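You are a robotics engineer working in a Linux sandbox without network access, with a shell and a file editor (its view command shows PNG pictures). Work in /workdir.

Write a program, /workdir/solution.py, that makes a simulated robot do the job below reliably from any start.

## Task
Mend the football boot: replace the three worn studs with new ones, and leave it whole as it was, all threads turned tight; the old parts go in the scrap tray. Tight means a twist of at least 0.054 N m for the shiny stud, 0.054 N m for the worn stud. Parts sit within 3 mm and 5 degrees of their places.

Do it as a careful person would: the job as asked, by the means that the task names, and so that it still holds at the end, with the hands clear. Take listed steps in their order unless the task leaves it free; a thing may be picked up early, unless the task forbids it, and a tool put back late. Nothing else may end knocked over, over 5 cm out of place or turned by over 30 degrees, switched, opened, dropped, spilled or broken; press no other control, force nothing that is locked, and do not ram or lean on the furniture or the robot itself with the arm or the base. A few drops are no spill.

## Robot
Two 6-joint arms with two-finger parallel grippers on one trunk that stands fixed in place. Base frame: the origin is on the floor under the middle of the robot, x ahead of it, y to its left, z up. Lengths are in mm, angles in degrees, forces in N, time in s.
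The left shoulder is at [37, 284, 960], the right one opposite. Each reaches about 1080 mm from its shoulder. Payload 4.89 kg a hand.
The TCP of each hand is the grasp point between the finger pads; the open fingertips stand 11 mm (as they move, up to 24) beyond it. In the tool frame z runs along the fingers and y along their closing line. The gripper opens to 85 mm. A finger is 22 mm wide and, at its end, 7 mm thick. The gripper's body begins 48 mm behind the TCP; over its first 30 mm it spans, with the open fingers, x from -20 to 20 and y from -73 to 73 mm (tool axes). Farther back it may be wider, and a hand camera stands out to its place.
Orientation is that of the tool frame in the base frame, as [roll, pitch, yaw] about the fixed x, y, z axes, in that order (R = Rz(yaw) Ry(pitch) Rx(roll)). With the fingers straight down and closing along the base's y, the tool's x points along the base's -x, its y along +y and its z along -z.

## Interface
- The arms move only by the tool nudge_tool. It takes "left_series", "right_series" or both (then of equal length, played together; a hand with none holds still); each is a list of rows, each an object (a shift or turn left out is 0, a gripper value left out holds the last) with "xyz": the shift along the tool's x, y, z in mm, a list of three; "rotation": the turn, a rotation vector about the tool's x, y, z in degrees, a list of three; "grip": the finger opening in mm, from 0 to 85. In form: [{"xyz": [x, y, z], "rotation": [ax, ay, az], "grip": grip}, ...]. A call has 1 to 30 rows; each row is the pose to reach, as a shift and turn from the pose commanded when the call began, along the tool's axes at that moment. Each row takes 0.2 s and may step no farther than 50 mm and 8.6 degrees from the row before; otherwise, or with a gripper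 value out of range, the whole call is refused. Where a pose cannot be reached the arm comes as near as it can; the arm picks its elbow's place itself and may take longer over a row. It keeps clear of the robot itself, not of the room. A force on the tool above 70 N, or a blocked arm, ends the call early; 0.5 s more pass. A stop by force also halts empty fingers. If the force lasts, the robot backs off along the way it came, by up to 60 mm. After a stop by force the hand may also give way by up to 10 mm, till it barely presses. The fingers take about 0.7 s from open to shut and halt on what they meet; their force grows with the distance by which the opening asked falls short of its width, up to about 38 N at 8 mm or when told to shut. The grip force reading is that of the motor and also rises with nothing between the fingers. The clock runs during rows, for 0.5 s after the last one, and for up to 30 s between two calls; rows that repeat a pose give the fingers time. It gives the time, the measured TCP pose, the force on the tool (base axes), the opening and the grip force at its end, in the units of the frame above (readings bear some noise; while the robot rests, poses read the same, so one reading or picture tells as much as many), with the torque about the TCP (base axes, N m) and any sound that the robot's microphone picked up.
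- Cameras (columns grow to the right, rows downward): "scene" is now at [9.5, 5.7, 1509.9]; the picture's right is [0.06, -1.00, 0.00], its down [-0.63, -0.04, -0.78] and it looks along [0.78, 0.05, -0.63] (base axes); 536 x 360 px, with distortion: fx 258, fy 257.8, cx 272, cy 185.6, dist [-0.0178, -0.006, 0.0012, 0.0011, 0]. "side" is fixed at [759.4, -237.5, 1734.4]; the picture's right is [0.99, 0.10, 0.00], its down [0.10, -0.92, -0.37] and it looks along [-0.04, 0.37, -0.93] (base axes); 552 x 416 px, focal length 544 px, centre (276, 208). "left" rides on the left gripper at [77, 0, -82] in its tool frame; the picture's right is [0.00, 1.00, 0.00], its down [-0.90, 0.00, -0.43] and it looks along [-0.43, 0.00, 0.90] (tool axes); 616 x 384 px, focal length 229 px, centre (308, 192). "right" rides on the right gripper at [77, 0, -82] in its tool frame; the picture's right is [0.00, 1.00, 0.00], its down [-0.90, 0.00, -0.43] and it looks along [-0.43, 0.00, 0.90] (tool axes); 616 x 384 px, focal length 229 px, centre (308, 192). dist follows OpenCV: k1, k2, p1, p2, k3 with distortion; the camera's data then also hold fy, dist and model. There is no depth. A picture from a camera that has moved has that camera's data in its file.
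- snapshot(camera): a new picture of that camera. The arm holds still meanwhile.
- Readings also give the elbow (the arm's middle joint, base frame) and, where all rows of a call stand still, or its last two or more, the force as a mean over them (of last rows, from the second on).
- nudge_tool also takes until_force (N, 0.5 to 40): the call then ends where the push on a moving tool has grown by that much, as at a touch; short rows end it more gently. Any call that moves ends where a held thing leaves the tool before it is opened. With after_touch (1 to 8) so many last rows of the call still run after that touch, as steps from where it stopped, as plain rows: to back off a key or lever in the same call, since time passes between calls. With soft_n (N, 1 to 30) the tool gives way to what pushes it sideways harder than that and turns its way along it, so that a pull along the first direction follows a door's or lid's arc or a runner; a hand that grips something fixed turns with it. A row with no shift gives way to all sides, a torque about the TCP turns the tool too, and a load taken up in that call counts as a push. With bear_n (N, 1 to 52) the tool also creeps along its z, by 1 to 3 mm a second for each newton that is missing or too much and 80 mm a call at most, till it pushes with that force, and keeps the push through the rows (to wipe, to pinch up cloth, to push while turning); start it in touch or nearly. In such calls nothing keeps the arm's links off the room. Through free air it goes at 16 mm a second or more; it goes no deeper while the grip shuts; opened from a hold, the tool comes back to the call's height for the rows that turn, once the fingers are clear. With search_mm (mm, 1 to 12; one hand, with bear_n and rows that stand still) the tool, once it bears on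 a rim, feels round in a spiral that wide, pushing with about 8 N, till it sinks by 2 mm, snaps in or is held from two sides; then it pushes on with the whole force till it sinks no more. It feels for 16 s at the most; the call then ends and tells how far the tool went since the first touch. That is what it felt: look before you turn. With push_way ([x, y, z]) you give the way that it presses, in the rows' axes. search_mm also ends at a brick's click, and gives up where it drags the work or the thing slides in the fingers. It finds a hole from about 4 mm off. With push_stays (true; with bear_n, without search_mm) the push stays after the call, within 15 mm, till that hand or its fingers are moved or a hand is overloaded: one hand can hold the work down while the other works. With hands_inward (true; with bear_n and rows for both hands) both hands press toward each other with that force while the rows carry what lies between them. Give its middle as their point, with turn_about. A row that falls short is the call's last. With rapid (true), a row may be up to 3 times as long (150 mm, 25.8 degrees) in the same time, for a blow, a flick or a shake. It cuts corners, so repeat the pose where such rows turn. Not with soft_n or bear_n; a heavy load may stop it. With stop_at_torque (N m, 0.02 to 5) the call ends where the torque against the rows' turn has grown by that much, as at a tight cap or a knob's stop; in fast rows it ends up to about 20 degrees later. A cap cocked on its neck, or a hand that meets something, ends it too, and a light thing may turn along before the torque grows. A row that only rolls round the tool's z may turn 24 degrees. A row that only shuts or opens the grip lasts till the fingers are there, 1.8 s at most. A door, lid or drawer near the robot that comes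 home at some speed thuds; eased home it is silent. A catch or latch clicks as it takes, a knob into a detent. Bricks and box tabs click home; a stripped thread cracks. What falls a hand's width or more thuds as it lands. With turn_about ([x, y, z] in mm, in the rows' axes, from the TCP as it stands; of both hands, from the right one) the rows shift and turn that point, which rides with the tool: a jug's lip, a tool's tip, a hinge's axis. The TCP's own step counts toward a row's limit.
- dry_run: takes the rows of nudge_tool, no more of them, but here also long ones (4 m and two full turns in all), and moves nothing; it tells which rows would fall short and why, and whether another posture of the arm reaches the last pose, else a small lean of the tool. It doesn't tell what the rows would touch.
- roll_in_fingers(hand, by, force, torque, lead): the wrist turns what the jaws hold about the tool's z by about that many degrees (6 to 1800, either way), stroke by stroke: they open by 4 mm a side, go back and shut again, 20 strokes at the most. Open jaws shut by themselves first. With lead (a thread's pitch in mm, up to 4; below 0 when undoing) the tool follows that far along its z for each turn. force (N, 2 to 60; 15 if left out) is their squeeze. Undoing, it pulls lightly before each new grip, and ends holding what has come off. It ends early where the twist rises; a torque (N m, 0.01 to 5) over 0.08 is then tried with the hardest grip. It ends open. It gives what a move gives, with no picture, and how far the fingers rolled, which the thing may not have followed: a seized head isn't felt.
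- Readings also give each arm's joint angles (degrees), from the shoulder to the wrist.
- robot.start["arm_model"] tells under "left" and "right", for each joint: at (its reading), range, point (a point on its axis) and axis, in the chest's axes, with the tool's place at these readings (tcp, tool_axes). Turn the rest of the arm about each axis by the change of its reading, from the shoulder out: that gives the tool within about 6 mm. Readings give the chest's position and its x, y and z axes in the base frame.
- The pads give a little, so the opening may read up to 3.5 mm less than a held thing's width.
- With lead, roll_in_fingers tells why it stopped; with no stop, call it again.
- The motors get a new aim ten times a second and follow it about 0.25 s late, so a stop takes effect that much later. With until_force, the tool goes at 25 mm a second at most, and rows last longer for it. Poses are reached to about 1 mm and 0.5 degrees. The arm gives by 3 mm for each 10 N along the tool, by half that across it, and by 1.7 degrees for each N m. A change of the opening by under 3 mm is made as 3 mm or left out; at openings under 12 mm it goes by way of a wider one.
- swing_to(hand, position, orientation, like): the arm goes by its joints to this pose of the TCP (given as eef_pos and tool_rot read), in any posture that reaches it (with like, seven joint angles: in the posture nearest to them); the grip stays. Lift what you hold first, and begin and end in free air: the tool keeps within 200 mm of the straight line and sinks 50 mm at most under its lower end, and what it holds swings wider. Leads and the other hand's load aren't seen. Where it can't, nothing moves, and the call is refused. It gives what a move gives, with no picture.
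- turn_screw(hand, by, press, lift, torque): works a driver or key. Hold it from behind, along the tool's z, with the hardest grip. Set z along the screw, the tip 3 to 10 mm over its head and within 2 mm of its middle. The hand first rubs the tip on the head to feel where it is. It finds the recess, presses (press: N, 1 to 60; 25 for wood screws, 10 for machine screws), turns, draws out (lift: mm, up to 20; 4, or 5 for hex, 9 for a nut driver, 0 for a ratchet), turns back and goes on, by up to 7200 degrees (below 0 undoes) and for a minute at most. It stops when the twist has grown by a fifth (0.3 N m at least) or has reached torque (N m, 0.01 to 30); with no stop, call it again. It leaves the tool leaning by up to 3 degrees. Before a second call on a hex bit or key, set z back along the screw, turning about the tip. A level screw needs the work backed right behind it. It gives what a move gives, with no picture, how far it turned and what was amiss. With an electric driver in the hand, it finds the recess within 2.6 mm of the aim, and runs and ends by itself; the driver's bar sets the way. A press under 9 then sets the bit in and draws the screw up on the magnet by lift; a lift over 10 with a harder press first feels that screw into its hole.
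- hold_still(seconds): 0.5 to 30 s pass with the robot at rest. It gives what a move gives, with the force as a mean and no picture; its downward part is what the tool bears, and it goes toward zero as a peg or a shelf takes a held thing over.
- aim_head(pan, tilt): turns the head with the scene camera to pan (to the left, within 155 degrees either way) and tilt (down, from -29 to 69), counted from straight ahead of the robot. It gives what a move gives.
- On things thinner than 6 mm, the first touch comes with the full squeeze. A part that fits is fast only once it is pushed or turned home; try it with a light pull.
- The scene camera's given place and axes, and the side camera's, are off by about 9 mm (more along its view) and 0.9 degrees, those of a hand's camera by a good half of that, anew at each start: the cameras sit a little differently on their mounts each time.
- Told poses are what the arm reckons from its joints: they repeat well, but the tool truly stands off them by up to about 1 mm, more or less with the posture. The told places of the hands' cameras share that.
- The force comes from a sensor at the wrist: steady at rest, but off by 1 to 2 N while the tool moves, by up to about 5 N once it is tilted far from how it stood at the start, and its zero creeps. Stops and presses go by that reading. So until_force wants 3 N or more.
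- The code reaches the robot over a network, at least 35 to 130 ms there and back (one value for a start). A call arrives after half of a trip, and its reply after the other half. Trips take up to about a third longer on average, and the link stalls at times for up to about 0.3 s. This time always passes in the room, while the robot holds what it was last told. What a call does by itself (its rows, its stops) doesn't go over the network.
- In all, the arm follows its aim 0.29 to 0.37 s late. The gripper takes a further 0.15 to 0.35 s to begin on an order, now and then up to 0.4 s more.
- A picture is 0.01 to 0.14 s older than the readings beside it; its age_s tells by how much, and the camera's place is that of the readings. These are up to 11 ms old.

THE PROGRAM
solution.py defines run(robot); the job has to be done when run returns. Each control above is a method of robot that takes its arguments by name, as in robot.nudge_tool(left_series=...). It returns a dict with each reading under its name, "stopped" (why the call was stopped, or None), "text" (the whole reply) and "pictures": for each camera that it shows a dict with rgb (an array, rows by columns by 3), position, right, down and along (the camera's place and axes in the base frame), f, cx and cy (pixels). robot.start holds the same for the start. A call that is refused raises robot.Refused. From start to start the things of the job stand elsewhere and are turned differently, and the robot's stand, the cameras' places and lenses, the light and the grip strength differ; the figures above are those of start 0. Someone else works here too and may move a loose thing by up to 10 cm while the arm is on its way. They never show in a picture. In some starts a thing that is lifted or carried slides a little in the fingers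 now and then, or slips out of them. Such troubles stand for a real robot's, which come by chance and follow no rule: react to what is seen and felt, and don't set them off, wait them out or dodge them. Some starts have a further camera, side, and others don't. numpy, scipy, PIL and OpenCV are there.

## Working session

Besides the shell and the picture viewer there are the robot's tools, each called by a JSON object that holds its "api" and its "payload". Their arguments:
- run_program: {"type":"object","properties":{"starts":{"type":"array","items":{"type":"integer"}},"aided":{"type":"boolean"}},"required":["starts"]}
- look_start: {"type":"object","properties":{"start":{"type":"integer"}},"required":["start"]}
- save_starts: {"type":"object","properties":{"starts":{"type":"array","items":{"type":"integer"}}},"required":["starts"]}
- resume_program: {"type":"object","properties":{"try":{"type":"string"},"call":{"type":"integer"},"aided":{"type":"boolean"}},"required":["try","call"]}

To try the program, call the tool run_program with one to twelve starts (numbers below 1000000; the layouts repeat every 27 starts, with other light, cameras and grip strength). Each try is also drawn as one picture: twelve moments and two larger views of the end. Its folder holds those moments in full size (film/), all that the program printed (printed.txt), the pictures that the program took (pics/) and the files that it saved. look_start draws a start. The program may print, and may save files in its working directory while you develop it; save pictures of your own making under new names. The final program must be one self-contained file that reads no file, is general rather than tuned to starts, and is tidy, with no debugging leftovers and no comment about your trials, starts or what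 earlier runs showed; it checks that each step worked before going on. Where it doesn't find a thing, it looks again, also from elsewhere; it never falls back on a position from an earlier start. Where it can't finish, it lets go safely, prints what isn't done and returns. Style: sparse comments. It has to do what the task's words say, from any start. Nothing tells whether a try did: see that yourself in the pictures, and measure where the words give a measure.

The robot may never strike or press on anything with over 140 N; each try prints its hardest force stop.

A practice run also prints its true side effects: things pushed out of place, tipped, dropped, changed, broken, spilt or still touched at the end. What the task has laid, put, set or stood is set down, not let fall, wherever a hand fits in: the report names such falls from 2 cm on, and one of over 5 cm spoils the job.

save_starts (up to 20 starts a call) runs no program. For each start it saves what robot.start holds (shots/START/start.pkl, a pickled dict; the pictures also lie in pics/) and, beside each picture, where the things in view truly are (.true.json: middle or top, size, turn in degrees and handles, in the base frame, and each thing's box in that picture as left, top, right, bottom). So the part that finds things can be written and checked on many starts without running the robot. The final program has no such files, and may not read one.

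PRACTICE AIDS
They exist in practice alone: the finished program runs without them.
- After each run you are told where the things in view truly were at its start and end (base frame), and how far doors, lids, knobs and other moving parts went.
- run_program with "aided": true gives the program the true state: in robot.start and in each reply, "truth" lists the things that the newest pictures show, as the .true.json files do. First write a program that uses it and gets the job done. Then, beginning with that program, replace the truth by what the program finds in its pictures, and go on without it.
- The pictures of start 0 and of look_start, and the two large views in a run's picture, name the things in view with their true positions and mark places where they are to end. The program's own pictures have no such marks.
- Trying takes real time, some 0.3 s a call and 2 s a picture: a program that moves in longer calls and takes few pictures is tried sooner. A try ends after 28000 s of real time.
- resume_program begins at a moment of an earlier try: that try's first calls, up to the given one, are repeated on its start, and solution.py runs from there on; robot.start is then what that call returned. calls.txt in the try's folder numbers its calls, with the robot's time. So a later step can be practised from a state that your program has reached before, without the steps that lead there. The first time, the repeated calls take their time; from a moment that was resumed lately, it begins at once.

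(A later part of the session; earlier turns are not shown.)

```bash
cd /workdir && grep -v "^   grip\|^   twist\|^   pull\|^  File\|^    [a-z~^ ]*$" runs/015_start41/printed.txt | cut -c1-170 | head -175
```

```text
== [0] t=0.0 glance
== [1] t=0.0 use
survey left 14 [ 1.   2.4  5.2 -0.   0.4  0.3] boss 901.3 mat 740.5 {'plate': array([795.,  67.]), 'rack': array([834., -55.]), 'tray': array([837., 212.])} [('w', 715.6,
== [32] t=50.0 take_out [890.  37.]
   track 6 1.04 [ 0.2 -0.1] 0.1
strokes left [890.3  37.  901.3] sweep 120 lean 14 t 58.6
out at -67
set down True -1.8 [810.2 212.7 778.1]
== [152] t=329.9 take_out [830.  94.]
   track 5 1.03 [-0.2 -0. ] -0.1
strokes left [830.1  93.7 901.3] sweep 340 lean 0 t 339.5
out at -245
set down True -1.6 [869.7 214.4 777. ]
== [220] t=480.2 take_out [715.  45.]
   track 4 0.88 [0. 0.] 0.1
strokes left [715.4  44.6 901.3] sweep 336 lean 0 t 489.1
out at -238
set down True -2.0 [838.1 213.1 776.9]
== [288] t=629.2 supply [890.  37.]
   track 3 0.87 [1.2 0.7] 0.2
survey right 12 [ 8.2  4.9 -1.2  0.6 -0.2 -0.2] boss 901.3 mat 740.5 {'plate': array([796.,  67.]), 'rack': array([836., -54.]), 'tray': array([839., 212.])} [('e', 716.4
   loose new table [761.5 -87.7 749.2] t90 0.71; new table [788.9 -18.1 748.5] t90 0.67; new table [840.4 -20.4 750.8] t110 0.63;
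   loose new table [761.1 -87.9 749. ] t90 0.81;
      true err [ 0.5  0.4 -0. ] tilt 90
pick [761.1 -87.9 749. ] merit 13.0 lean 2 open 33 short -0.7 True [ 0.1 -0.4  1.1]
   held 0.77 w24.1 [ 1.5 -6.9 17.5] [-0.42  0.9   0.07] moved [0.5 0.2 0.4] 7
      true centre err (tool) [-0.2 -0.9  1.2] tilt 90 mine 96
set down True 0.1 [680.  176.4 767.2]
== [349] t=763.8 supply [891.  37.]
   loose new table [680.7 173.9 748.8] t90 1.11;
      true err [-0.5  0.8 -0.2] tilt 90
   track 3 0.81 [-1.2 -0.9] -0.0
pick [680.7 173.9 748.8] merit 5.8 lean 52 open 29 short -0.5 True [ 1.4 -0.6  2.4]
   held 1.25 w18.5 [-0.1 -0.1 27.8] [ 0.61  0.02 -0.79] moved [0.7 0.  0.5] 1
      true centre err (tool) [-0.   0.7  0.6] tilt 1 mine 1
insert [0. 0. 0.] True [-2.3  1.4  4.7] sweep 60 lean 38 [-7.5  5.2  8.1]
insert [ 3. -2.  0.] True [-5.9  3.5  7.4] sweep 60 lean 38 [-0.1  0.7  4.1]
Trouble: a stud slipped out of the fingers
== [391] t=851.3 use
   track 3 0.90 [1.3 1.9] -1.6
survey left 12 [ 1.   2.4  5.2 -0.   0.4  0.3] boss 901.3 mat 740.5 {'plate': array([796.,  69.]), 'rack': array([834., -55.]), 'tray': array([838., 212.])} [('e', 715.9,
== [416] t=886.4 look_for_lost
   loose new boot [891.3  36.8 911.6] t0 0.82;
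== [428] t=905.0 supply [890.  37.]
   loose new boot [891.6  37.4 911.7] t0 0.84;
      true err [ 0.6  0.4 -3.1] tilt 0
pick [891.6  37.4 911.7] merit 6.4 lean 28 open 33 short -2.6 False [ 0.5 -1.   4.2]
Trouble: a stud slipped out of the fingers
== [447] t=951.2 use
   track 3 0.95 [ 1.  -0.4] -0.0
survey left 12 [ 1.   2.4  5.2 -0.   0.4  0.3] boss 901.3 mat 740.5 {'plate': array([797.,  69.]), 'rack': array([834., -55.]), 'tray': array([837., 212.])} [('e', 716.9,
== [472] t=986.4 look_for_lost
   loose new boot [892.   36.1 912.1] t0 0.92;
== [484] t=1005.4 supply [833.  95.]
   loose new boot [892.8  36.8 911.7] t0 0.83;
      true err [-0.2  0.8 -3.1] tilt 0
pick [892.8  36.8 911.7] merit 6.4 lean 26 open 33 short -2.7 False [ 0.1 -0.7  4.5]
Trouble: a stud slipped out of the fingers
== [503] t=1051.2 use
   track 3 0.83 [ 0.6 -1.3] -0.4
survey left 12 [ 1.   2.4  5.2 -0.   0.4  0.3] boss 901.3 mat 740.5 {'plate': array([798.,  67.]), 'rack': array([834., -55.]), 'tray': array([837., 212.])} [('e', 717.3,
== [528] t=1086.4 look_for_lost
   loose new boot [892.6  34.4 911.8] t0 0.88;
== [540] t=1105.0 supply [834.  94.]
   loose new boot [892.9  35.  912.1] t0 0.93;
      true err [-0.1  1.  -2.8] tilt 0
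pick [892.9  35.  912.1] merit 6.5 lean 25 open 25 short -2.4 False [-0.2 -1.7  3.4]
Trouble: a stud slipped out of the fingers
== [560] t=1156.2 use
   track 3 0.94 [2.  0.6] 0.7
survey left 12 [ 1.   2.4  5.2 -0.   0.4  0.3] boss 901.3 mat 740.5 {'plate': array([800.,  68.]), 'rack': array([834., -55.]), 'tray': array([838., 213.])} [('e', 719.5,
== [585] t=1193.6 look_for_lost
   loose new boot [894.9  35.6 911.7] t0 0.90;
== [597] t=1211.0 supply [720.  47.]
   loose new boot [895.4  35.4 911.9] t0 0.79;
      true err [ 0.4 -0.6 -2.9] tilt 0
pick [895.4  35.4 911.9] merit 7.3 lean 27 open 29 short -2.5 False [-0.1 -1.6  4.6]
Trouble: a stud slipped out of the fingers
== [616] t=1257.3 use
   track 3 0.98 [ 0.5 -1.2] -0.4
survey left 12 [ 1.   2.4  5.2 -0.   0.4  0.3] boss 901.3 mat 740.5 {'plate': array([800.,  67.]), 'rack': array([834., -55.]), 'tray': array([838., 213.])} [('e', 719.9,
== [641] t=1292.5 look_for_lost
   loose new boot [895.1  34.4 911.8] t0 0.92;
== [653] t=1310.0 supply [720.  46.]
   loose new boot [895.2  33.9 912.2] t0 0.80;
      true err [ 0.2 -0.1 -2.6] tilt 0
pick [895.2  33.9 912.2] merit 7.4 lean 27 open 29 short -2.6 False [ 0.3 -1.3  4.4]
Trouble: a stud slipped out of the fingers
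== [672] t=1360.4 use
   track 3 0.91 [ 0.5 -0.3] -0.0
survey left 12 [ 1.   2.4  5.2 -0.   0.4  0.3] boss 901.3 mat 740.5 {'plate': array([801.,  66.]), 'rack': array([834., -55.]), 'tray': array([838., 213.])} [('e', 720.4,
== [697] t=1398.0 look_for_lost
   loose new boot [895.6  33.6 911.7] t0 0.88;
== [709] t=1415.5 supply [895.  34.]
   loose new table [788.1 -17.9 749. ] t93 0.99; new table [839.7 -20.7 749.7] t111 0.72;
      true err [-0.  0. -0.] tilt 90
pick [788.1 -17.9 749. ] merit 10.0 lean 13 open 33 short -0.5 True [-0.9 -0.6  1.1]
   held 0.95 w24.4 [ 5.5 -7.1 17.5] [-0.12  0.98  0.17] moved [-0.1  0.5 -0.1] 3
      true centre err (tool) [-0.3  0.1  1.4] tilt 93 mine 95
set down True -0.1 [705.7 -25.7 767.9]
== [731] t=1480.6 supply [895.  34.]
   loose new table [705.2 -29.7 749.1] t90 0.89;
      true err [-1.1 -0.4  0.1] tilt 90
   track 2 1.04 [ 0.1 -0.2] 0.0
pick [705.2 -29.7 749.1] merit 7.4 lean 60 open 25 short -0.5 True [ 0.3 -0.8  2.9]
   held 0.87 w18.5 [-2.1 -0.2 25.6] [-0.5   0.04 -0.87] moved [-0.1 -0.5 -0. ] 2
      true centre err (tool) [0.4 0.  0.3] tilt 0 mine 2
insert [0. 0. 0.] True [-0.8 -0.3 24.9] sweep 80 lean 30 [ 0.2 -0.8  1.4]
Trouble: a new stud does not take the thread
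set down True -0.1 [671.9 194.  768.2]
== [771] t=1572.2 use
   track 3 0.96 [-0.2  0.3] 0.0
survey left 12 [ 1.   2.4  5.2 -0.   0.4  0.3] boss 901.3 mat 740.5 {'plate': array([801.,  66.]), 'rack': array([834., -55.]), 'tray': array([838., 214.])} [('e', 720.3,
== [796] t=1609.2 supply [895.  34.]
   loose new table [678.  198.  748.7] t90 1.09;
      true err [-0.3  0.4 -0.3] tilt 90
   track 3 0.93 [ 0.5 -0.7] -0.1
pick [678.  198.  748.7] merit 7.6 lean 60 open 29 short -0.2 True [-0.1 -0.4  2.2]
   held 0.85 w18.5 [-2.1 -0.2 26. ] [-0.51  0.04 -0.86] moved [-0.1 -0.7 -0.1] 3
      true centre err (tool) [0.5 0.2 1.3] tilt 0 mine 3
insert [0. 0. 0.] True [-0.3 -0.2 24.5] sweep 80 lean 31 [ 0.2 -1.2  1. ]
Trouble: a new stud does not take the thread
set down True -0.4 [671.  194.  768.1]
== [836] t=1697.7 use
   track 3 0.94 [-0.5  0.4] 0.0
survey left 12 [ 1.   2.4  5.2 -0.   0.4  0.3] boss 901.3 mat 740.5 {'plate': array([801.,  66.]), 'rack': array([835., -55.]), 'tray': array([838., 213.])} [('e', 720.3,
== [861] t=1734.5 supply [837.  93.]
   loose new table [678.1 198.3 749. ] t90 1.08;
      true err [-0.2  0.7 -0. ] tilt 90
   track 3 0.90 [ 0.  -0.3] 0.0
pick [678.1 198.3 749. ] merit 7.8 lean 60 open 29 short -0.3 True [ 0.6 -0.1  2. ]
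   held 0.83 w18.5 [-2.  -0.1 25.8] [-0.5   0.03 -0.87] moved [-0.3 -0.  -0.3] 2
      true centre err (tool) [0.3 0.2 0.3] tilt 0 mine 1
insert [0. 0. 0.] True [0.2 0.3 0.4] sweep 80 lean 30 [ 0.8 -1.1  1.2]
== [898] t=1811.4 drive_home [837.  92.]
   track 3 0.91 [-0.   0.5] -0.0
   stud in: 1.07 True [ 0.5 -0.4 -0.6] flat 3
strokes left [837.1  92.3 901.3] sweep 340 lean 0 t 1818.8
tight at 2162
== [960] t=1941.9 supply [720.  46.]
   loose new boot [895.8  32.8 911.6] t0 0.76;
      true err [ 0.8 -1.2 -3.2] tilt 0
   track 3 0.95 [ 0.2 -0.1] -0.1
pick [895.8  32.8 911.6] merit 7.1 lean 26 open 29 short -2.7 False [ 0.6 -1.   3.2]
Trouble: a stud slipped out of the fingers
== [985] t=1990.3 use
   track 4 0.90 [-0.2 -0.4] -0.1
survey left 14 [ 1.   2.4  5.2 -0.   0.4  0.3] boss 901.3 mat 740.5 {'plate': array([801.,  66.]), 'rack': array([834., -55.]), 'tray': array([837., 213.])} [('e', 720.3,
== [1014] t=2041.2 look_for_lost
   loose new boot [895.2  32.5 911.8] t0 0.95;
== [1026] t=2060.8 supply [720.  46.]
   loose new boot [895.7  33.  911.7] t0 0.92;
      true err [ 0.7 -0.  -3.1] tilt 0
pick [895.7  33.  911.7] merit 7.2 lean 26 open 29 short -2.6 False [ 1.1 -0.7  4. ]
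Trouble: a stud slipped out of the fingers
== [1045] t=2101.5 use
   track 4 0.95 [1.7 0.7] 0.3
survey left 12 [ 1.   2.4  5.2 -0.   0.4  0.3] boss 901.3 mat 740.5 {'plate': array([803.,  66.]), 'rack': array([835., -55.]), 'tray': array([838., 214.])} [('e', 722.1,
== [1070] t=2136.8 look_for_lost
   loose new boot [897.2  34.1 911.8] t0 0.89;
== [1082] t=2154.2 supply [897.  34.]
   loose new table [840.  -20.6 750.2] t111 0.90;
      true err [ 0.3  0.8 -0.6] tilt 111
pick [840.  -20.6 750.2] merit 6.1 lean 15 open 33 short -0.7 True [ 0.1 -0.9  1.6]
   held 1.07 w22.7 [ 1.8  6.  15.8] [ 0.54 -0.77  0.34] moved [-0.4  1.5 -0.2] 2
      true centre err (tool) [0.6 1.1 0.5] tilt 113 mine 111
set down True 0.7 [710.8 -34.6 767.8]
== [1104] t=2217.5 supply [897.  34.]
   loose new table [707.2 -32.5 748.6] t93 0.96;
      true err [ 0.   0.5 -0.3] tilt 90
   track 3 0.94 [ 0.5 -0.2] -0.2
pick [707.2 -32.5 748.6] merit 6.3 lean 60 open 25 short -0.8 True [ 2.3 -1.1  3.5]
   held 0.75 w18.5 [-2.2 -0.1 26.2] [-0.54  0.02 -0.84] moved [-0.8  0.8 -0.6] 1
      true centre err (tool) [ 0.7 -0.   1.1] tilt 2 mine 1
insert [0. 0. 0.] True [ 0.4  0.3 24.8] sweep 80 lean 33 [ 1.2 -1.4  2.4]
```

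```bash
cd /workdir; ls; wc -l src/*.py dev/*.py; ls runs | tail -20
```

```text
dev
pics
runs
shots
solution.py
src
src_v14
start0
v
   314 src/a_core.py
   211 src/b_fit.py
    71 src/c_calib.py
   335 src/d_scene.py
   237 src/e_plan.py
   126 src/f_turn.py
   540 src/g_job.py
    44 dev/base.py
     8 dev/build.py
    16 dev/cam.py
    17 dev/crops.py
    13 dev/data.py
    24 dev/e1.py
    17 dev/e2.py
    25 dev/e3.py
    23 dev/e4.py
    55 dev/e5.py
    29 dev/e6.py
    20 dev/e7.py
    24 dev/e8.py
     5 dev/ed.py
    59 dev/fake.py
    23 dev/handfig.py
    16 dev/handfig2.py
    82 dev/hook.py
    25 dev/hooks.py
    65 dev/lib.py
    16 dev/m2.py
    10 dev/ml.py
    17 dev/mont.py
    16 dev/summ.py
    15 dev/t1.py
     9 dev/t_b.py
    11 dev/t_c.py
    13 dev/t_cal.py
    14 dev/t_crop2.py
    29 dev/t_dim.py
    18 dev/t_f.py
    17 dev/t_fing.py
     8 dev/t_g.py
    12 dev/t_h.py
    30 dev/t_h2.py
    30 dev/t_h3.py
    19 dev/t_h4.py
    24 dev/t_l.py
    26 dev/t_l2.py
    11 dev/t_list.py
    29 dev/t_p.py
    17 dev/t_pad.py
    16 dev/t_plan.py
    20 dev/t_rect.py
    12 dev/t_sc.py
    16 dev/t_st.py
    15 dev/t_st2.py
    15 dev/t_st3.py
    23 dev/t_v.py
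  2932 total
008_start19
009_start20
009_start21
009_start22
009_start23
009_start24
009_start25
009_start26
010_start0
011_start0
012_start0
013_start0
014_start0
014_start2
015_start28
015_start31
015_start35
015_start40
015_start41
015_start43
```

```bash
cd /workdir; cat src/a_core.py src/b_fit.py
```

```text
"""Replaces the worn studs of a football boot that stands, sole up, on its last."""
import collections
import copy
import functools
import itertools

import cv2
import numpy as np
from scipy.optimize import least_squares
from scipy.spatial.transform import Rotation

UP = np.array([0.0, 0.0, 1.0])
WORN_STUDS = 3
FLATS, HEXAGON, THREAD, PITCH = 16.0, 9.7, 4.8, 0.8     # a stud: across flats, lengths, thread pitch
HOME = 360 * THREAD / PITCH                             # degrees from the thread's start to its end


class Trouble(Exception):
    """A step did not work."""


# ---------------------------------------------------------------- geometry

def turn(axis, degrees):
    return Rotation.from_rotvec(np.asarray(degrees, float)[..., None] * axis, degrees=True).as_matrix()


def unit(v):
    return v / np.linalg.norm(v, axis=-1, keepdims=True)


def heading(degrees):
    angle = np.radians(degrees)
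    return np.stack([np.cos(angle), np.sin(angle), np.zeros_like(angle)], -1)


def bearing(v):
    return np.degrees(np.arctan2(v[..., 1], v[..., 0]))


def dot(a, b):
    return np.sum(a * b, -1)


def length(v):
    return np.linalg.norm(v, axis=-1)


def grid(*ranges):
    return np.array(list(itertools.product(*ranges)), float)


def angle_between(Ra, Rb):
    return np.degrees(np.arccos(np.clip((np.sum(Ra * Rb, (-2, -1)) - 1) / 2, -1, 1)))


def between(a, b):
    return np.degrees(np.arccos(np.clip(dot(a, b), -1, 1)))


class Thing:
    """A shape at a place."""

    def __init__(self, shape, place, axes, score=0.0):
        self.shape, self.place, self.axes, self.score = shape, place, axes, score

    def at(self, local):
        return self.place + np.asarray(local, float) @ self.axes.T

    def seen_from(self, p, R):
        return Thing(self.shape, (self.place - p) @ R, R.T @ self.axes, self.score)

    def carried_by(self, p, R):
        return Thing(self.shape, p + R @ self.place, R @ self.axes, self.score)


# ---------------------------------------------------------------- the hand

def hand_axes(yaw, pitch=0.0, roll=0.0):
    """Fingers down, the camera on the side opposite to heading(yaw); pitch tips the fingers toward that heading."""
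    return turn(UP, yaw) @ turn([0, 1, 0], -pitch) @ turn([1, 0, 0], roll) @ np.diag([-1.0, 1.0, -1.0])


def fingertip(opening):
    """How far the fingertips stand beyond the TCP; they move on an arc."""
    return float(np.sqrt(57.5 ** 2 - (opening / 2 - 5.7) ** 2) - 33.0)


def finger_boxes(opening, margin=0.0):
    """The fingers and the gripper's body as boxes (x, y, z spans) in the tool's frame."""
    tip, half = fingertip(opening), opening / 2
    boxes = [((-18, 18), (-40, 40), (-92, -48))]
    for x, y, z in (((-11, 11), (half, half + 6.5), (tip - 38, tip)),
                    ((-7, 7), (half + 6.5, half + 11.5), (tip - 38, tip - 7)),
                    ((-13, 13), (half, half + 28), (tip - 52, tip - 40)),
                    ((-17, 17), (half - 4, min(half + 36, 73)), (-62, tip - 52)),
                    ((-17, 17), (half - 4, min(half + 50, 73)), (-92, -62))):
        boxes += [(x, y, z), (x, (-y[1], -y[0]), z)]
    return np.array(boxes, float) + [-margin, margin]


@functools.lru_cache(None)
def hand_balls(opening, spacing):
    """The whole hand, with its camera, as places in the tool's frame and their radii."""
    points = []
    for box in [*finger_boxes(opening), ((-54, -32), (-18, 18), (-120, -80))]:
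        steps = (spacing, 2 * spacing, 1.5 * spacing) if box[2][1] > 0 else (max(2 * spacing, 20),) * 3
        points.append(grid(*(np.linspace(a, b, int(np.ceil((b - a) / step)) + 1) for (a, b), step in zip(box, steps))))
    balls = [(*point, 0) for point in np.vstack(points)]
    balls += [(x, y, z, 3) for x, z in ((60, -86), (80, -77), (88, -90), (95, -103), (75, -113)) for y in (-18, 0, 18)]
    balls += [(45, 0, -117, 13), (60, 0, -112, 13)] + [(0, 0, z, 38) for z in range(-100, -241, -20)]
    return np.array(balls, np.float32)


# ---------------------------------------------------------------- arms

class Arm:
    """One arm: its kinematics, and the pose that it was last told."""

    def __init__(self, robot, side):
        self.robot, self.side = robot, side
        model = robot.start["arm_model"][side]
        joint, axis = np.array(model["point"]), np.array(model["axis"])
        self.base = joint[0] + robot.start["chest position"]
        across = axis[1]
        in_plane = lambda v: np.linalg.norm(v - across * (v @ across))
        self.upper, self.fore = in_plane(joint[3] - joint[1]), in_plane(joint[4] - joint[3])
        self.offset = (joint[5] - joint[0]) @ across
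        tool_z = np.array(model["tool_axes"][2])
        self.hand = (model["tcp"] - joint[5]) @ tool_z
        self.link = abs((joint[6] - joint[5]) @ axis[5])
        self.roll_limit = model["range"][6][1]
        self.lens = np.zeros(6)
        self.calibrated = self.parked = False
        self.held, self.overview = None, []
        self.read(robot.start)
        self.grip = self.width
        self.sync()

    def read(self, reply):
        self.reply = reply
        self.at = np.array(reply[self.side + "_eef_pos"], float)
        self.axes = Rotation.from_euler("xyz", reply[self.side + "_tool_rot"], degrees=True).as_matrix()
        self.force = np.array(reply[self.side + "_contact_force"], float)
        self.torque = np.array(reply[self.side + "_wrist_torque"], float)
        self.width = reply[self.side + "_width"]

    def sync(self):
        self.p, self.R = self.at.copy(), self.axes.copy()

    def posture(self, p, R):
        """Angles (swing, pitch, side, roll), the spare reach in mm, and places along the wrist and forearm."""
        z = R[..., 2]
        wrist = p - self.hand * z
        d = wrist - self.base
        swing = bearing(d) - np.degrees(np.arcsin(np.clip(self.offset / length(d[..., :2]), -1, 1)))
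        out, across = heading(swing), heading(swing + 90)
        pitch = np.arctan2(dot(z, out), -z[..., 2])
        link = np.cos(pitch)[..., None] * out + np.sin(pitch)[..., None] * UP
        roll = np.arctan2(dot(link, R[..., 1]), -dot(link, R[..., 0]))
        bend = wrist - self.link * link
        inner = bend - self.offset * across
        span = length(inner - self.base)
        rise = np.arccos(np.clip((span ** 2 + self.fore ** 2 - self.upper ** 2) / (2 * span * self.fore), -1, 1))[..., None]
        back = unit(self.base - inner)
        forearm = np.cos(rise) * back + np.sin(rise) * np.cross(across, back)
        places = [wrist, (wrist + bend) / 2, bend, (bend + inner) / 2] + [inner + forearm * far for far in range(0, 241, 60)]
        angles = np.stack([swing, *np.degrees([pitch, np.arcsin(np.clip(dot(z, across), -1, 1)), roll])], -1)
        return angles, self.upper + self.fore - span, np.stack(places, -2)

    def reaches(self, p, R, spare=12.0):
        angles, left, _ = self.posture(p, R)
        pitch, side, roll = angles[..., 1], np.abs(angles[..., 2]), np.abs(angles[..., 3])
        return (left > spare) & (side < 68) & (pitch > -45) & (pitch < 95) & (roll < self.roll_limit - 4)

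    def line(self, start, goal, step=40.0, swing=7.5):
        """Places and axes along a straight line, turning the way that the wrist's joints allow."""
        a, b = self.posture(*start)[0], self.posture(*goal)[0]
        count = int(length(goal[0] - start[0]) / step) + 1
        while True:
            share = np.linspace(0, 1, count + 1)[:, None]
            q = (a + (b - a) * share).T
            axes = hand_axes(*q[:3]) @ turn(UP, q[3])
            worst = angle_between(axes[1:], axes[:-1]).max()
            if worst <= swing:
                return (start[0] + (goal[0] - start[0]) * share)[1:], axes[1:]
            count = max(count + 1, int(count * worst / swing))

    def go(self, p, R=None, step=40.0, **options):
        return self.play(list(zip(*self.line((self.p, self.R), (p, self.R if R is None else R), step))), **options)

    def play(self, poses, **options):
        """Runs (place, axes[, opening]) rows; returns why they stopped, or None."""
        for first in range(0, len(poses), 30):
            part, rows = poses[first:first + 30], []
            for pose in part:
                row = {"xyz": (self.R.T @ (pose[0] - self.p)).tolist(),
                       "rotation": Rotation.from_matrix(self.R.T @ pose[1]).as_rotvec(degrees=True).tolist()}
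                if len(pose) > 2:
                    row["grip"] = self.grip = float(pose[2])
                rows.append(row)
            self.read(self.robot.nudge_tool(**{self.side + "_series": rows}, **options))
            if self.reply["stopped"]:
                self.sync()
                return self.reply["stopped"]
            self.p, self.R = part[-1][0].copy(), part[-1][1].copy()
        return None

    def settle(self, p, R):
        """Takes out what is left between the pose wanted and the pose read; the hand must be free of contact."""
        for _ in range(3):
            self.sync()
            if length(p - self.at) < 0.3 and angle_between(R, self.axes) < 0.3:
                break
            self.go(p, R)
        self.p, self.R = p.copy(), R.copy()

    def touch(self, path, R):
        """Follows a path till something is felt; tells whether it was."""
        return self.play([(p, R) for p in path], until_force=4) is not None

        return self.play([(self.p, self.R, opening)])

    def rest(self, seconds=0.6):
        self.read(self.robot.hold_still(seconds=seconds))
        return self.force

    def look(self):
        return View(self.robot.snapshot(camera=self.side)["pictures"][self.side], self)


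# ---------------------------------------------------------------- cameras

class View:
    """A picture with its camera; a hand's camera is corrected by its arm's calibration."""

    def __init__(self, picture, arm=None):
        self.rgb, self.arm = picture["rgb"], arm
        self.told_place = np.array(picture["position"], float)
        told = np.array([picture["right"], picture["down"], picture["along"]], float).T
        self.told_axes = Rotation.from_matrix(told).as_matrix()
        self.focal = np.array([picture["f"], picture.get("fy", picture["f"])])
        self.centre = np.array([picture["cx"], picture["cy"]]) - 0.5
        self.dist = picture.get("dist")
        self.maps = {}
        self.aim(arm.lens if arm else np.zeros(6))
        if arm:
            self.tool, self.opening = (arm.at.copy(), arm.axes.copy()), arm.width

    def aim(self, lens):
        self.maps.pop("open", None)
        self.place = self.told_place + self.told_axes @ lens[:3]
        self.axes = self.told_axes @ Rotation.from_rotvec(lens[3:], degrees=True).as_matrix()

    def pixels(self, points):
        local = (points - self.place) @ self.axes
        return local[..., :2] / np.maximum(local[..., 2:], 1e-3) * self.focal + self.centre

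    def rays(self, pixels):
        flat = (np.asarray(pixels, float) - self.centre) / self.focal
        if self.dist is not None:
            flat = cv2.undistortPoints(flat.reshape(-1, 1, 2), np.eye(3), np.array(self.dist, float)).reshape(flat.shape)
        return unit(np.concatenate([flat, np.ones_like(flat[..., :1])], -1) @ self.axes.T)

    def on_plane(self, pixels, z):
        rays = self.rays(pixels)
        return self.place + rays * ((z - self.place[2]) / np.minimum(rays[..., 2:], -1e-3))

    def shows(self, point, margin=10):
        """Whether a point lies well inside the part of the picture that the fingers leave free."""
        x, y = np.rint(self.pixels(point)).astype(int)
        rows, columns = self.rgb.shape[:2]
        return ((point - self.place) @ self.axes[:, 2] > 40 and 14 <= x < columns - 14 and 14 <= y < rows - 14
                and self.open_area()[y - margin:y + margin + 1, x - margin:x + margin + 1].all())

    def open_area(self):
        """Marks the pixels that the hand's own fingers leave free."""
        if "open" not in self.maps:
            free = np.ones(self.rgb.shape[:2], np.uint8)
            for box in finger_boxes(self.opening, 3.0) if self.arm else ():
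                corners = self.tool[0] + grid(*box) @ self.tool[1].T
                cv2.fillConvexPoly(free, cv2.convexHull(np.clip(self.pixels(corners), -3000, 3000).astype(np.int32)), 0)
            self.maps["open"] = free > 0
        return self.maps["open"]

    def likeness(self, shiny):
        """From -1 to 1: how much each pixel looks like bright steel, or else like a worn stud's dark brown."""
        name = "steel" if shiny else "brown"
        if name not in self.maps:
            rgb = cv2.GaussianBlur(self.rgb.astype(np.float32), (0, 0), 0.6)
            spread, (red, green, blue) = np.ptp(rgb, axis=2), cv2.split(rgb + 1)
            white = np.clip(rgb.min(2) - spread / 2, 0, 255)
            if shiny:
                signs = [(0.28 - spread / (rgb.max(2) + 5)) / 0.12,
                         np.maximum(white - cv2.medianBlur(white.astype(np.uint8), 61), 0) / 35]
            else:
                signs = [(0.75 - blue / red) / 0.15, (green / red - 0.45) / 0.12, (135 - red) / 25]
            self.maps[name] = np.clip(np.min(signs, 0), -1, 1)
        return self.maps[name]

    def edges(self, blur):
        if blur not in self.maps:
            self.maps[blur] = cv2.GaussianBlur(self.edges(0), (0, 0), blur) if blur else edge_field(self.rgb)
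        return self.maps[blur]


def edge_field(rgb):
    """Per pixel, the strength of the colour edge, as a vector at twice the angle of its normal."""
    shade = cv2.GaussianBlur(np.sqrt(rgb.astype(np.float32) / 255), (0, 0), 0.5)
    dx, dy = (cv2.Scharr(shade, -1, a, 1 - a) / 32 for a in (1, 0))
    xx, yy, xy = (cv2.transform(a * b, np.ones((1, 3))) for a, b in ((dx, dx), (dy, dy), (dx, dy)))
    nearby = cv2.GaussianBlur(xx + yy, (0, 0), 1.3) + 0.02 ** 2
    return np.dstack([(xx - yy) / nearby, 2 * xy / nearby])


# ---------------------------------------------------------------- fitting shapes to pictures

class Shape:
    """Short pieces of a thing's edges: place, direction times length, and the normals of the two faces that meet."""

    def __init__(self, pieces, hider=None):
        self.pieces, self.hider = pieces, hider
        self.place, self.run, self.left, self.right = (np.array([p[k] for p in pieces], np.float32) for k in range(4))
        self.smooth = np.array([p[4] for p in pieces])

    def match(self, views, places, axes, blur=0):
        """How well the edges show in the views, for each of the poses."""
        places, axes = places.astype(np.float32), np.broadcast_to(axes, (len(places), 3, 3)).astype(np.float32)
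        found = total = 0.0
        for view in views:
            turned = (view.axes.T @ axes).astype(np.float32)
            at = self.place @ turned.transpose(0, 2, 1) + ((places - view.place) @ view.axes).astype(np.float32)[:, None]
            run = self.run @ turned.transpose(0, 2, 1)
            eye = np.einsum("nij,ni->nj", axes, view.place - places).astype(np.float32)
            a, b = (eye @ face.T > np.sum(face * self.place, 1) for face in (self.left, self.right))
            shown = np.where(self.smooth, a ^ b, a | b)
            if self.hider:
                shown &= ~self.hider(self.place, eye)
            depth = np.maximum(at[..., 2], 1.0)
            x, y = at[..., 0] / depth, at[..., 1] / depth
            dx, dy = run[..., 0] - x * run[..., 2], run[..., 1] - y * run[..., 2]
            size = np.hypot(dx, dy) + 1e-6
            focal, centre = view.focal.astype(np.float32), view.centre.astype(np.float32)
            edge = cv2.remap(view.edges(blur), x * focal[0] + centre[0], y * focal[1] + centre[1], cv2.INTER_LINEAR)
            weight = shown * size / depth
            found = found + np.sum(weight * (edge[..., 0] * (dy * dy - dx * dx) - edge[..., 1] * 2 * dx * dy) / size ** 2, 1)
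            total = total + weight.sum(1)
        return found / np.maximum(total, 1e-6)

    def search(self, views, places, axes, blur):
        """The best of many places."""
        return places[self.match(views, places, axes, blur).argmax()]

    def fit(self, views, place, axes, spread, blurs=(1.5, 0.7, 0.7, 0, 0, 0), count=160, settle=None, frame=np.eye(3)):
        """Climbs from a pose; spread holds the steps along the frame's axes (mm) and about them (degrees)."""
        dice, spread = np.random.default_rng(0), np.array(spread, float)
        for blur in blurs:
            steps = dice.normal(size=(count, 6)) * spread
            steps[0] = 0
            places, turned = place + steps[:, :3] @ frame.T, turn(steps[:, 3:] @ frame.T, 1) @ axes
            scores = self.match(views, settle(places, turned) if settle else places, turned, blur)
            best = steps[np.argsort(-scores)[:count // 16]]
            step = (best.mean(0) + best[0]) / 2
            place, axes = place + frame @ step[:3], turn(frame @ step[3:], 1) @ axes
            spread = np.clip(best.std(0) * 1.2, spread * 0.5, spread)
        if settle:
            place = settle(place[None], axes[None])[0]
        return Thing(self, place, axes, float(self.match(views, place[None], axes)[0]))


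class Group(Shape):
    """Things that keep their places among each other; each is matched in the views that show it."""

    def __init__(self, members):
        self.members = members

    def match(self, views, places, axes, blur=0):
        return np.mean([thing.shape.match(near, places + axes @ thing.place, axes @ thing.axes, blur)
                        for thing, near in self.members], 0)


def segment(a, b, left, right, count, smooth=False):
    a, b = np.array(a, float), np.array(b, float)
    return [(a + (b - a) * (k + 0.5) / count, (b - a) / count, left, right, smooth) for k in range(count)]


def prism(low, high, count, smooth=False, rims=(True, True)):
    """The edges of a body between two outlines whose corners run anticlockwise."""
    low, high = np.array(low, float), np.array(high, float)
    faces = unit(np.cross(np.roll(low, -1, 0) - low, high - low))
    pieces = []
    for k in range(len(low)):
        pieces += segment(low[k], high[k], faces[k - 1], faces[k], count[0], smooth)
        for ring, end, drawn in zip((low, high), (-UP, UP), rims):
            if drawn:
                pieces += segment(ring[k], ring[(k + 1) % len(ring)], faces[k], end, count[1])
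    return pieces


def ring(radius, z, corners, first=0.0):
    return [radius * heading(first + 360 * k / corners) + z * UP for k in range(corners)]


def oblong(long, wide, z):
    return [(a * long / 2, b * wide / 2, z) for a, b in ((1, 1), (-1, 1), (-1, -1), (1, -1))]


class StudShape(Shape):
    """The origin is the middle of the hexagon's underside; z points to the tip, a flat faces x."""

    def __init__(self, tip_radius, height, shiny):
        hexagon = [ring(FLATS / np.sqrt(3), z, 6, 30) for z in (0, HEXAGON)]
        cone = ring(7.6, HEXAGON, 16), ring(tip_radius, height, 16)
        thread = [ring(2.3, z, 8) for z in (-THREAD, 0)]
        super().__init__(prism(*hexagon, (3, 3)) + prism(*cone, (3, 1), True, (False, True))
                         + prism(*thread, (2, 1), True, (True, False)), self.hidden)
        self.height, self.shiny = height, shiny
        self.parts = np.vstack([*hexagon, cone[1]]), np.vstack(thread)
        self.hull = np.vstack([self.parts[0], thread[0]])
        self.middle = np.array([0.0, 0.0, 0.42 * height])
        faces = [(8 * heading(a) + side * heading(a + 90) + z * UP, heading(a), 22.0)
                 for a, side, z in grid(range(0, 360, 60), (-2.4, 2.4), (2.3, 7.4))]
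        faces += [((7.6 + (tip_radius - 7.6) * share) * heading(a) + (HEXAGON + (height - HEXAGON) * share) * UP,
                   unit((height - HEXAGON) * heading(a) + (7.6 - tip_radius) * UP), 1.8 * (height - HEXAGON))
                  for a, share in grid(range(0, 360, 30), (0.25, 0.75))]
        faces += [(place, way, area) for radius, z, way, area in ((0.65 * tip_radius, height, UP, tip_radius ** 2 / 2),
                                                                  (6.0, 0, -UP, 34.0)) for place in ring(radius, z, 6)]
        self.patches = [np.array(column, np.float32) for column in zip(*faces)]

    def match(self, views, places, axes, blur=0):
        """Adds the faces' colour to the edges; of a shiny stud those faces count that mirror the room above."""
        at, normal = (np.broadcast_to(part @ np.swapaxes(axes, -1, -2), (len(places), *part.shape)) for part in self.patches[:2])
        colour = 0.0
        for view in views:
            sight = unit(view.place - places)[:, None]
            facing = dot(normal, sight)
            counts = np.clip((2 * facing * normal[..., 2] - sight[..., 2]) / 0.4, 0, 1) if self.shiny else 0.7
            pixels = view.pixels(places[:, None] + at).astype(np.float32)
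            like = cv2.remap(view.likeness(self.shiny), pixels, None, cv2.INTER_LINEAR)
            colour = colour + (np.maximum(facing, 0) * counts * like) @ self.patches[2]
        return super().match(views, places, axes, blur) + 0.3 * colour / len(views) / 200

    def hidden(self, points, eye):
        out = np.zeros((len(eye), len(points)), bool)
        for z, radius in ((0, 8.2), (HEXAGON, 7.4), ((HEXAGON + self.height) / 2, 6.3)):
            share = (z - points[:, 2]) / (eye[:, 2:] - points[:, 2] + 1e-3)
            x, y = (points[:, k] + share * (eye[:, k:k + 1] - points[:, k]) for k in (0, 1))
            out |= (share > 1e-3) & (share < 1) & (x * x + y * y < radius ** 2)
        return out


NEW, WORN = StudShape(5.5, 18.6, True), StudShape(7.0, 12.2, False)


def box_shape(size):
    return Shape(prism(oblong(*size[:2], 0), oblong(*size), (1, 16)))


def views_of(views, point, most):
    """The nearest views that show a point."""
    return sorted((v for v in views if v.shows(point)), key=lambda v: length(v.place - point))[:most]


def fit_standing_stud(views, rough, shape):
    place = shape.search(views, rough + grid(range(-6, 7, 2), range(-6, 7, 2), range(-8, 9, 2)), np.eye(3), 0.7)
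    return max((shape.fit(views, place, turn(UP, spin), [1, 1, 1, 0, 0, 10]) for spin in (0, 30)), key=lambda f: f.score)


def fit_loose_stud(views, spot, shape, thorough=True):
    """The likeliest pose of a stud on the level of a spot: lying, in a hole, on an end, or leaning."""
    def resting(middles, axes):
        places = middles - axes @ shape.middle
        places[:, 2] = middles[:, 2] - (axes[:, 2] @ shape.hull.T).min(1)
        return places

    every = range(0, 360, 20)
    kinds = [(grid(every, [90], [0]), resting, 0, 3), (grid([0], [0], [0, 20, 40]), None, 0, 1),
             (grid([0], [0, 180], [0, 20, 40]), resting, 0, 2), (grid(every, [40], [0]), resting, 3, 1),
             (grid(every, [70, 108, 124], [0, 30]), resting, 6, 4)]
    shifts, fits = grid(range(-6, 7, 2), range(-6, 7, 2), [0]), []
    for angles, settle, tipping, tries in kinds if thorough else kinds[:4]:
        yaw, tilt, spin = angles.T
        axes = np.repeat(turn(UP, yaw) @ turn([0, 1, 0], tilt) @ turn(UP, spin), len(shifts), 0)
        middles = spot + np.tile(shifts, (len(angles), 1))
        scores = shape.match(views, settle(middles, axes) if settle else middles, axes, 0.7).reshape(len(angles), -1)
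        for k in np.argsort(-scores.max(1))[:tries if thorough else 1]:
            first = k * len(shifts) + scores[k].argmax()
            fit = shape.fit(views, middles[first], axes[first], [0.9, 0.9, 0.5, tipping, tipping, 8],
                            (0.7, 0.7, 0, 0, 0, 0), 240 if tipping else 96, settle)
            fit.score -= 0.04 if tipping else 0
            fits.append(fit)
    best = max(fits, key=lambda f: f.score)
    best.score = min(best.score, 1.7 * Shape.match(shape, views, best.place[None], best.axes)[0])
    return best


def fit_held_stud(view, held, twists):
    """The pose of a stud between the pads, in the tool's frame; the pads may have twisted it as they shut.

    One picture tells little about depth and lean, so the expected pose stands unless another fits far better."""
    (tcp, tool), shape = view.tool, held.shape
    guess, across = held.carried_by(tcp, tool), tool[:, 1]
    middle = guess.at(shape.middle)
    sight = unit(middle - view.place)
    frame = np.column_stack([unit(np.cross(across, sight)), across, unit(sight - across * (sight @ across))])

    def spans(places, axes):
        along = ((places - tcp) @ across)[:, None] + (across @ axes) @ shape.hull.T
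        return along.min(1), along.max(1)

    def centred(places, axes):
        return places - np.mean(spans(places, axes), 0)[:, None] * across

    fits, shifts = [], np.arange(-8, 8.1)[:, None] * frame[:, 0]
    for twist, tip, spin in grid(twists, (0, -14, 14, -28, 28), (0, 30)):
        axes = turn(tool[:, 2], twist) @ turn(across, tip) @ guess.axes @ turn(UP, spin)
        places = centred(middle - axes @ shape.middle + shifts, np.tile(axes, (len(shifts), 1, 1)))
        place = shape.search([view], places, axes, 1.5)
        for free in (1,) if tip else (0, 1):
            fit = shape.fit([view], place, axes, [0.8, 0, 0.8 * free, 3, 4 * free, 3], count=128, settle=centred, frame=frame)
            misfit = np.ptp(spans(fit.place[None], fit.axes[None])) - view.opening
            slid = abs((fit.at(shape.middle) - middle) @ frame[:, 0]) > 2.2
            fits.append((fit.score - 0.03 * abs(misfit) - abs(tip) / 300 - (0.14 if slid else 0.2 * free), fit))
    return max(fits, key=lambda pair: pair[0])[1].seen_from(tcp, tool)
```

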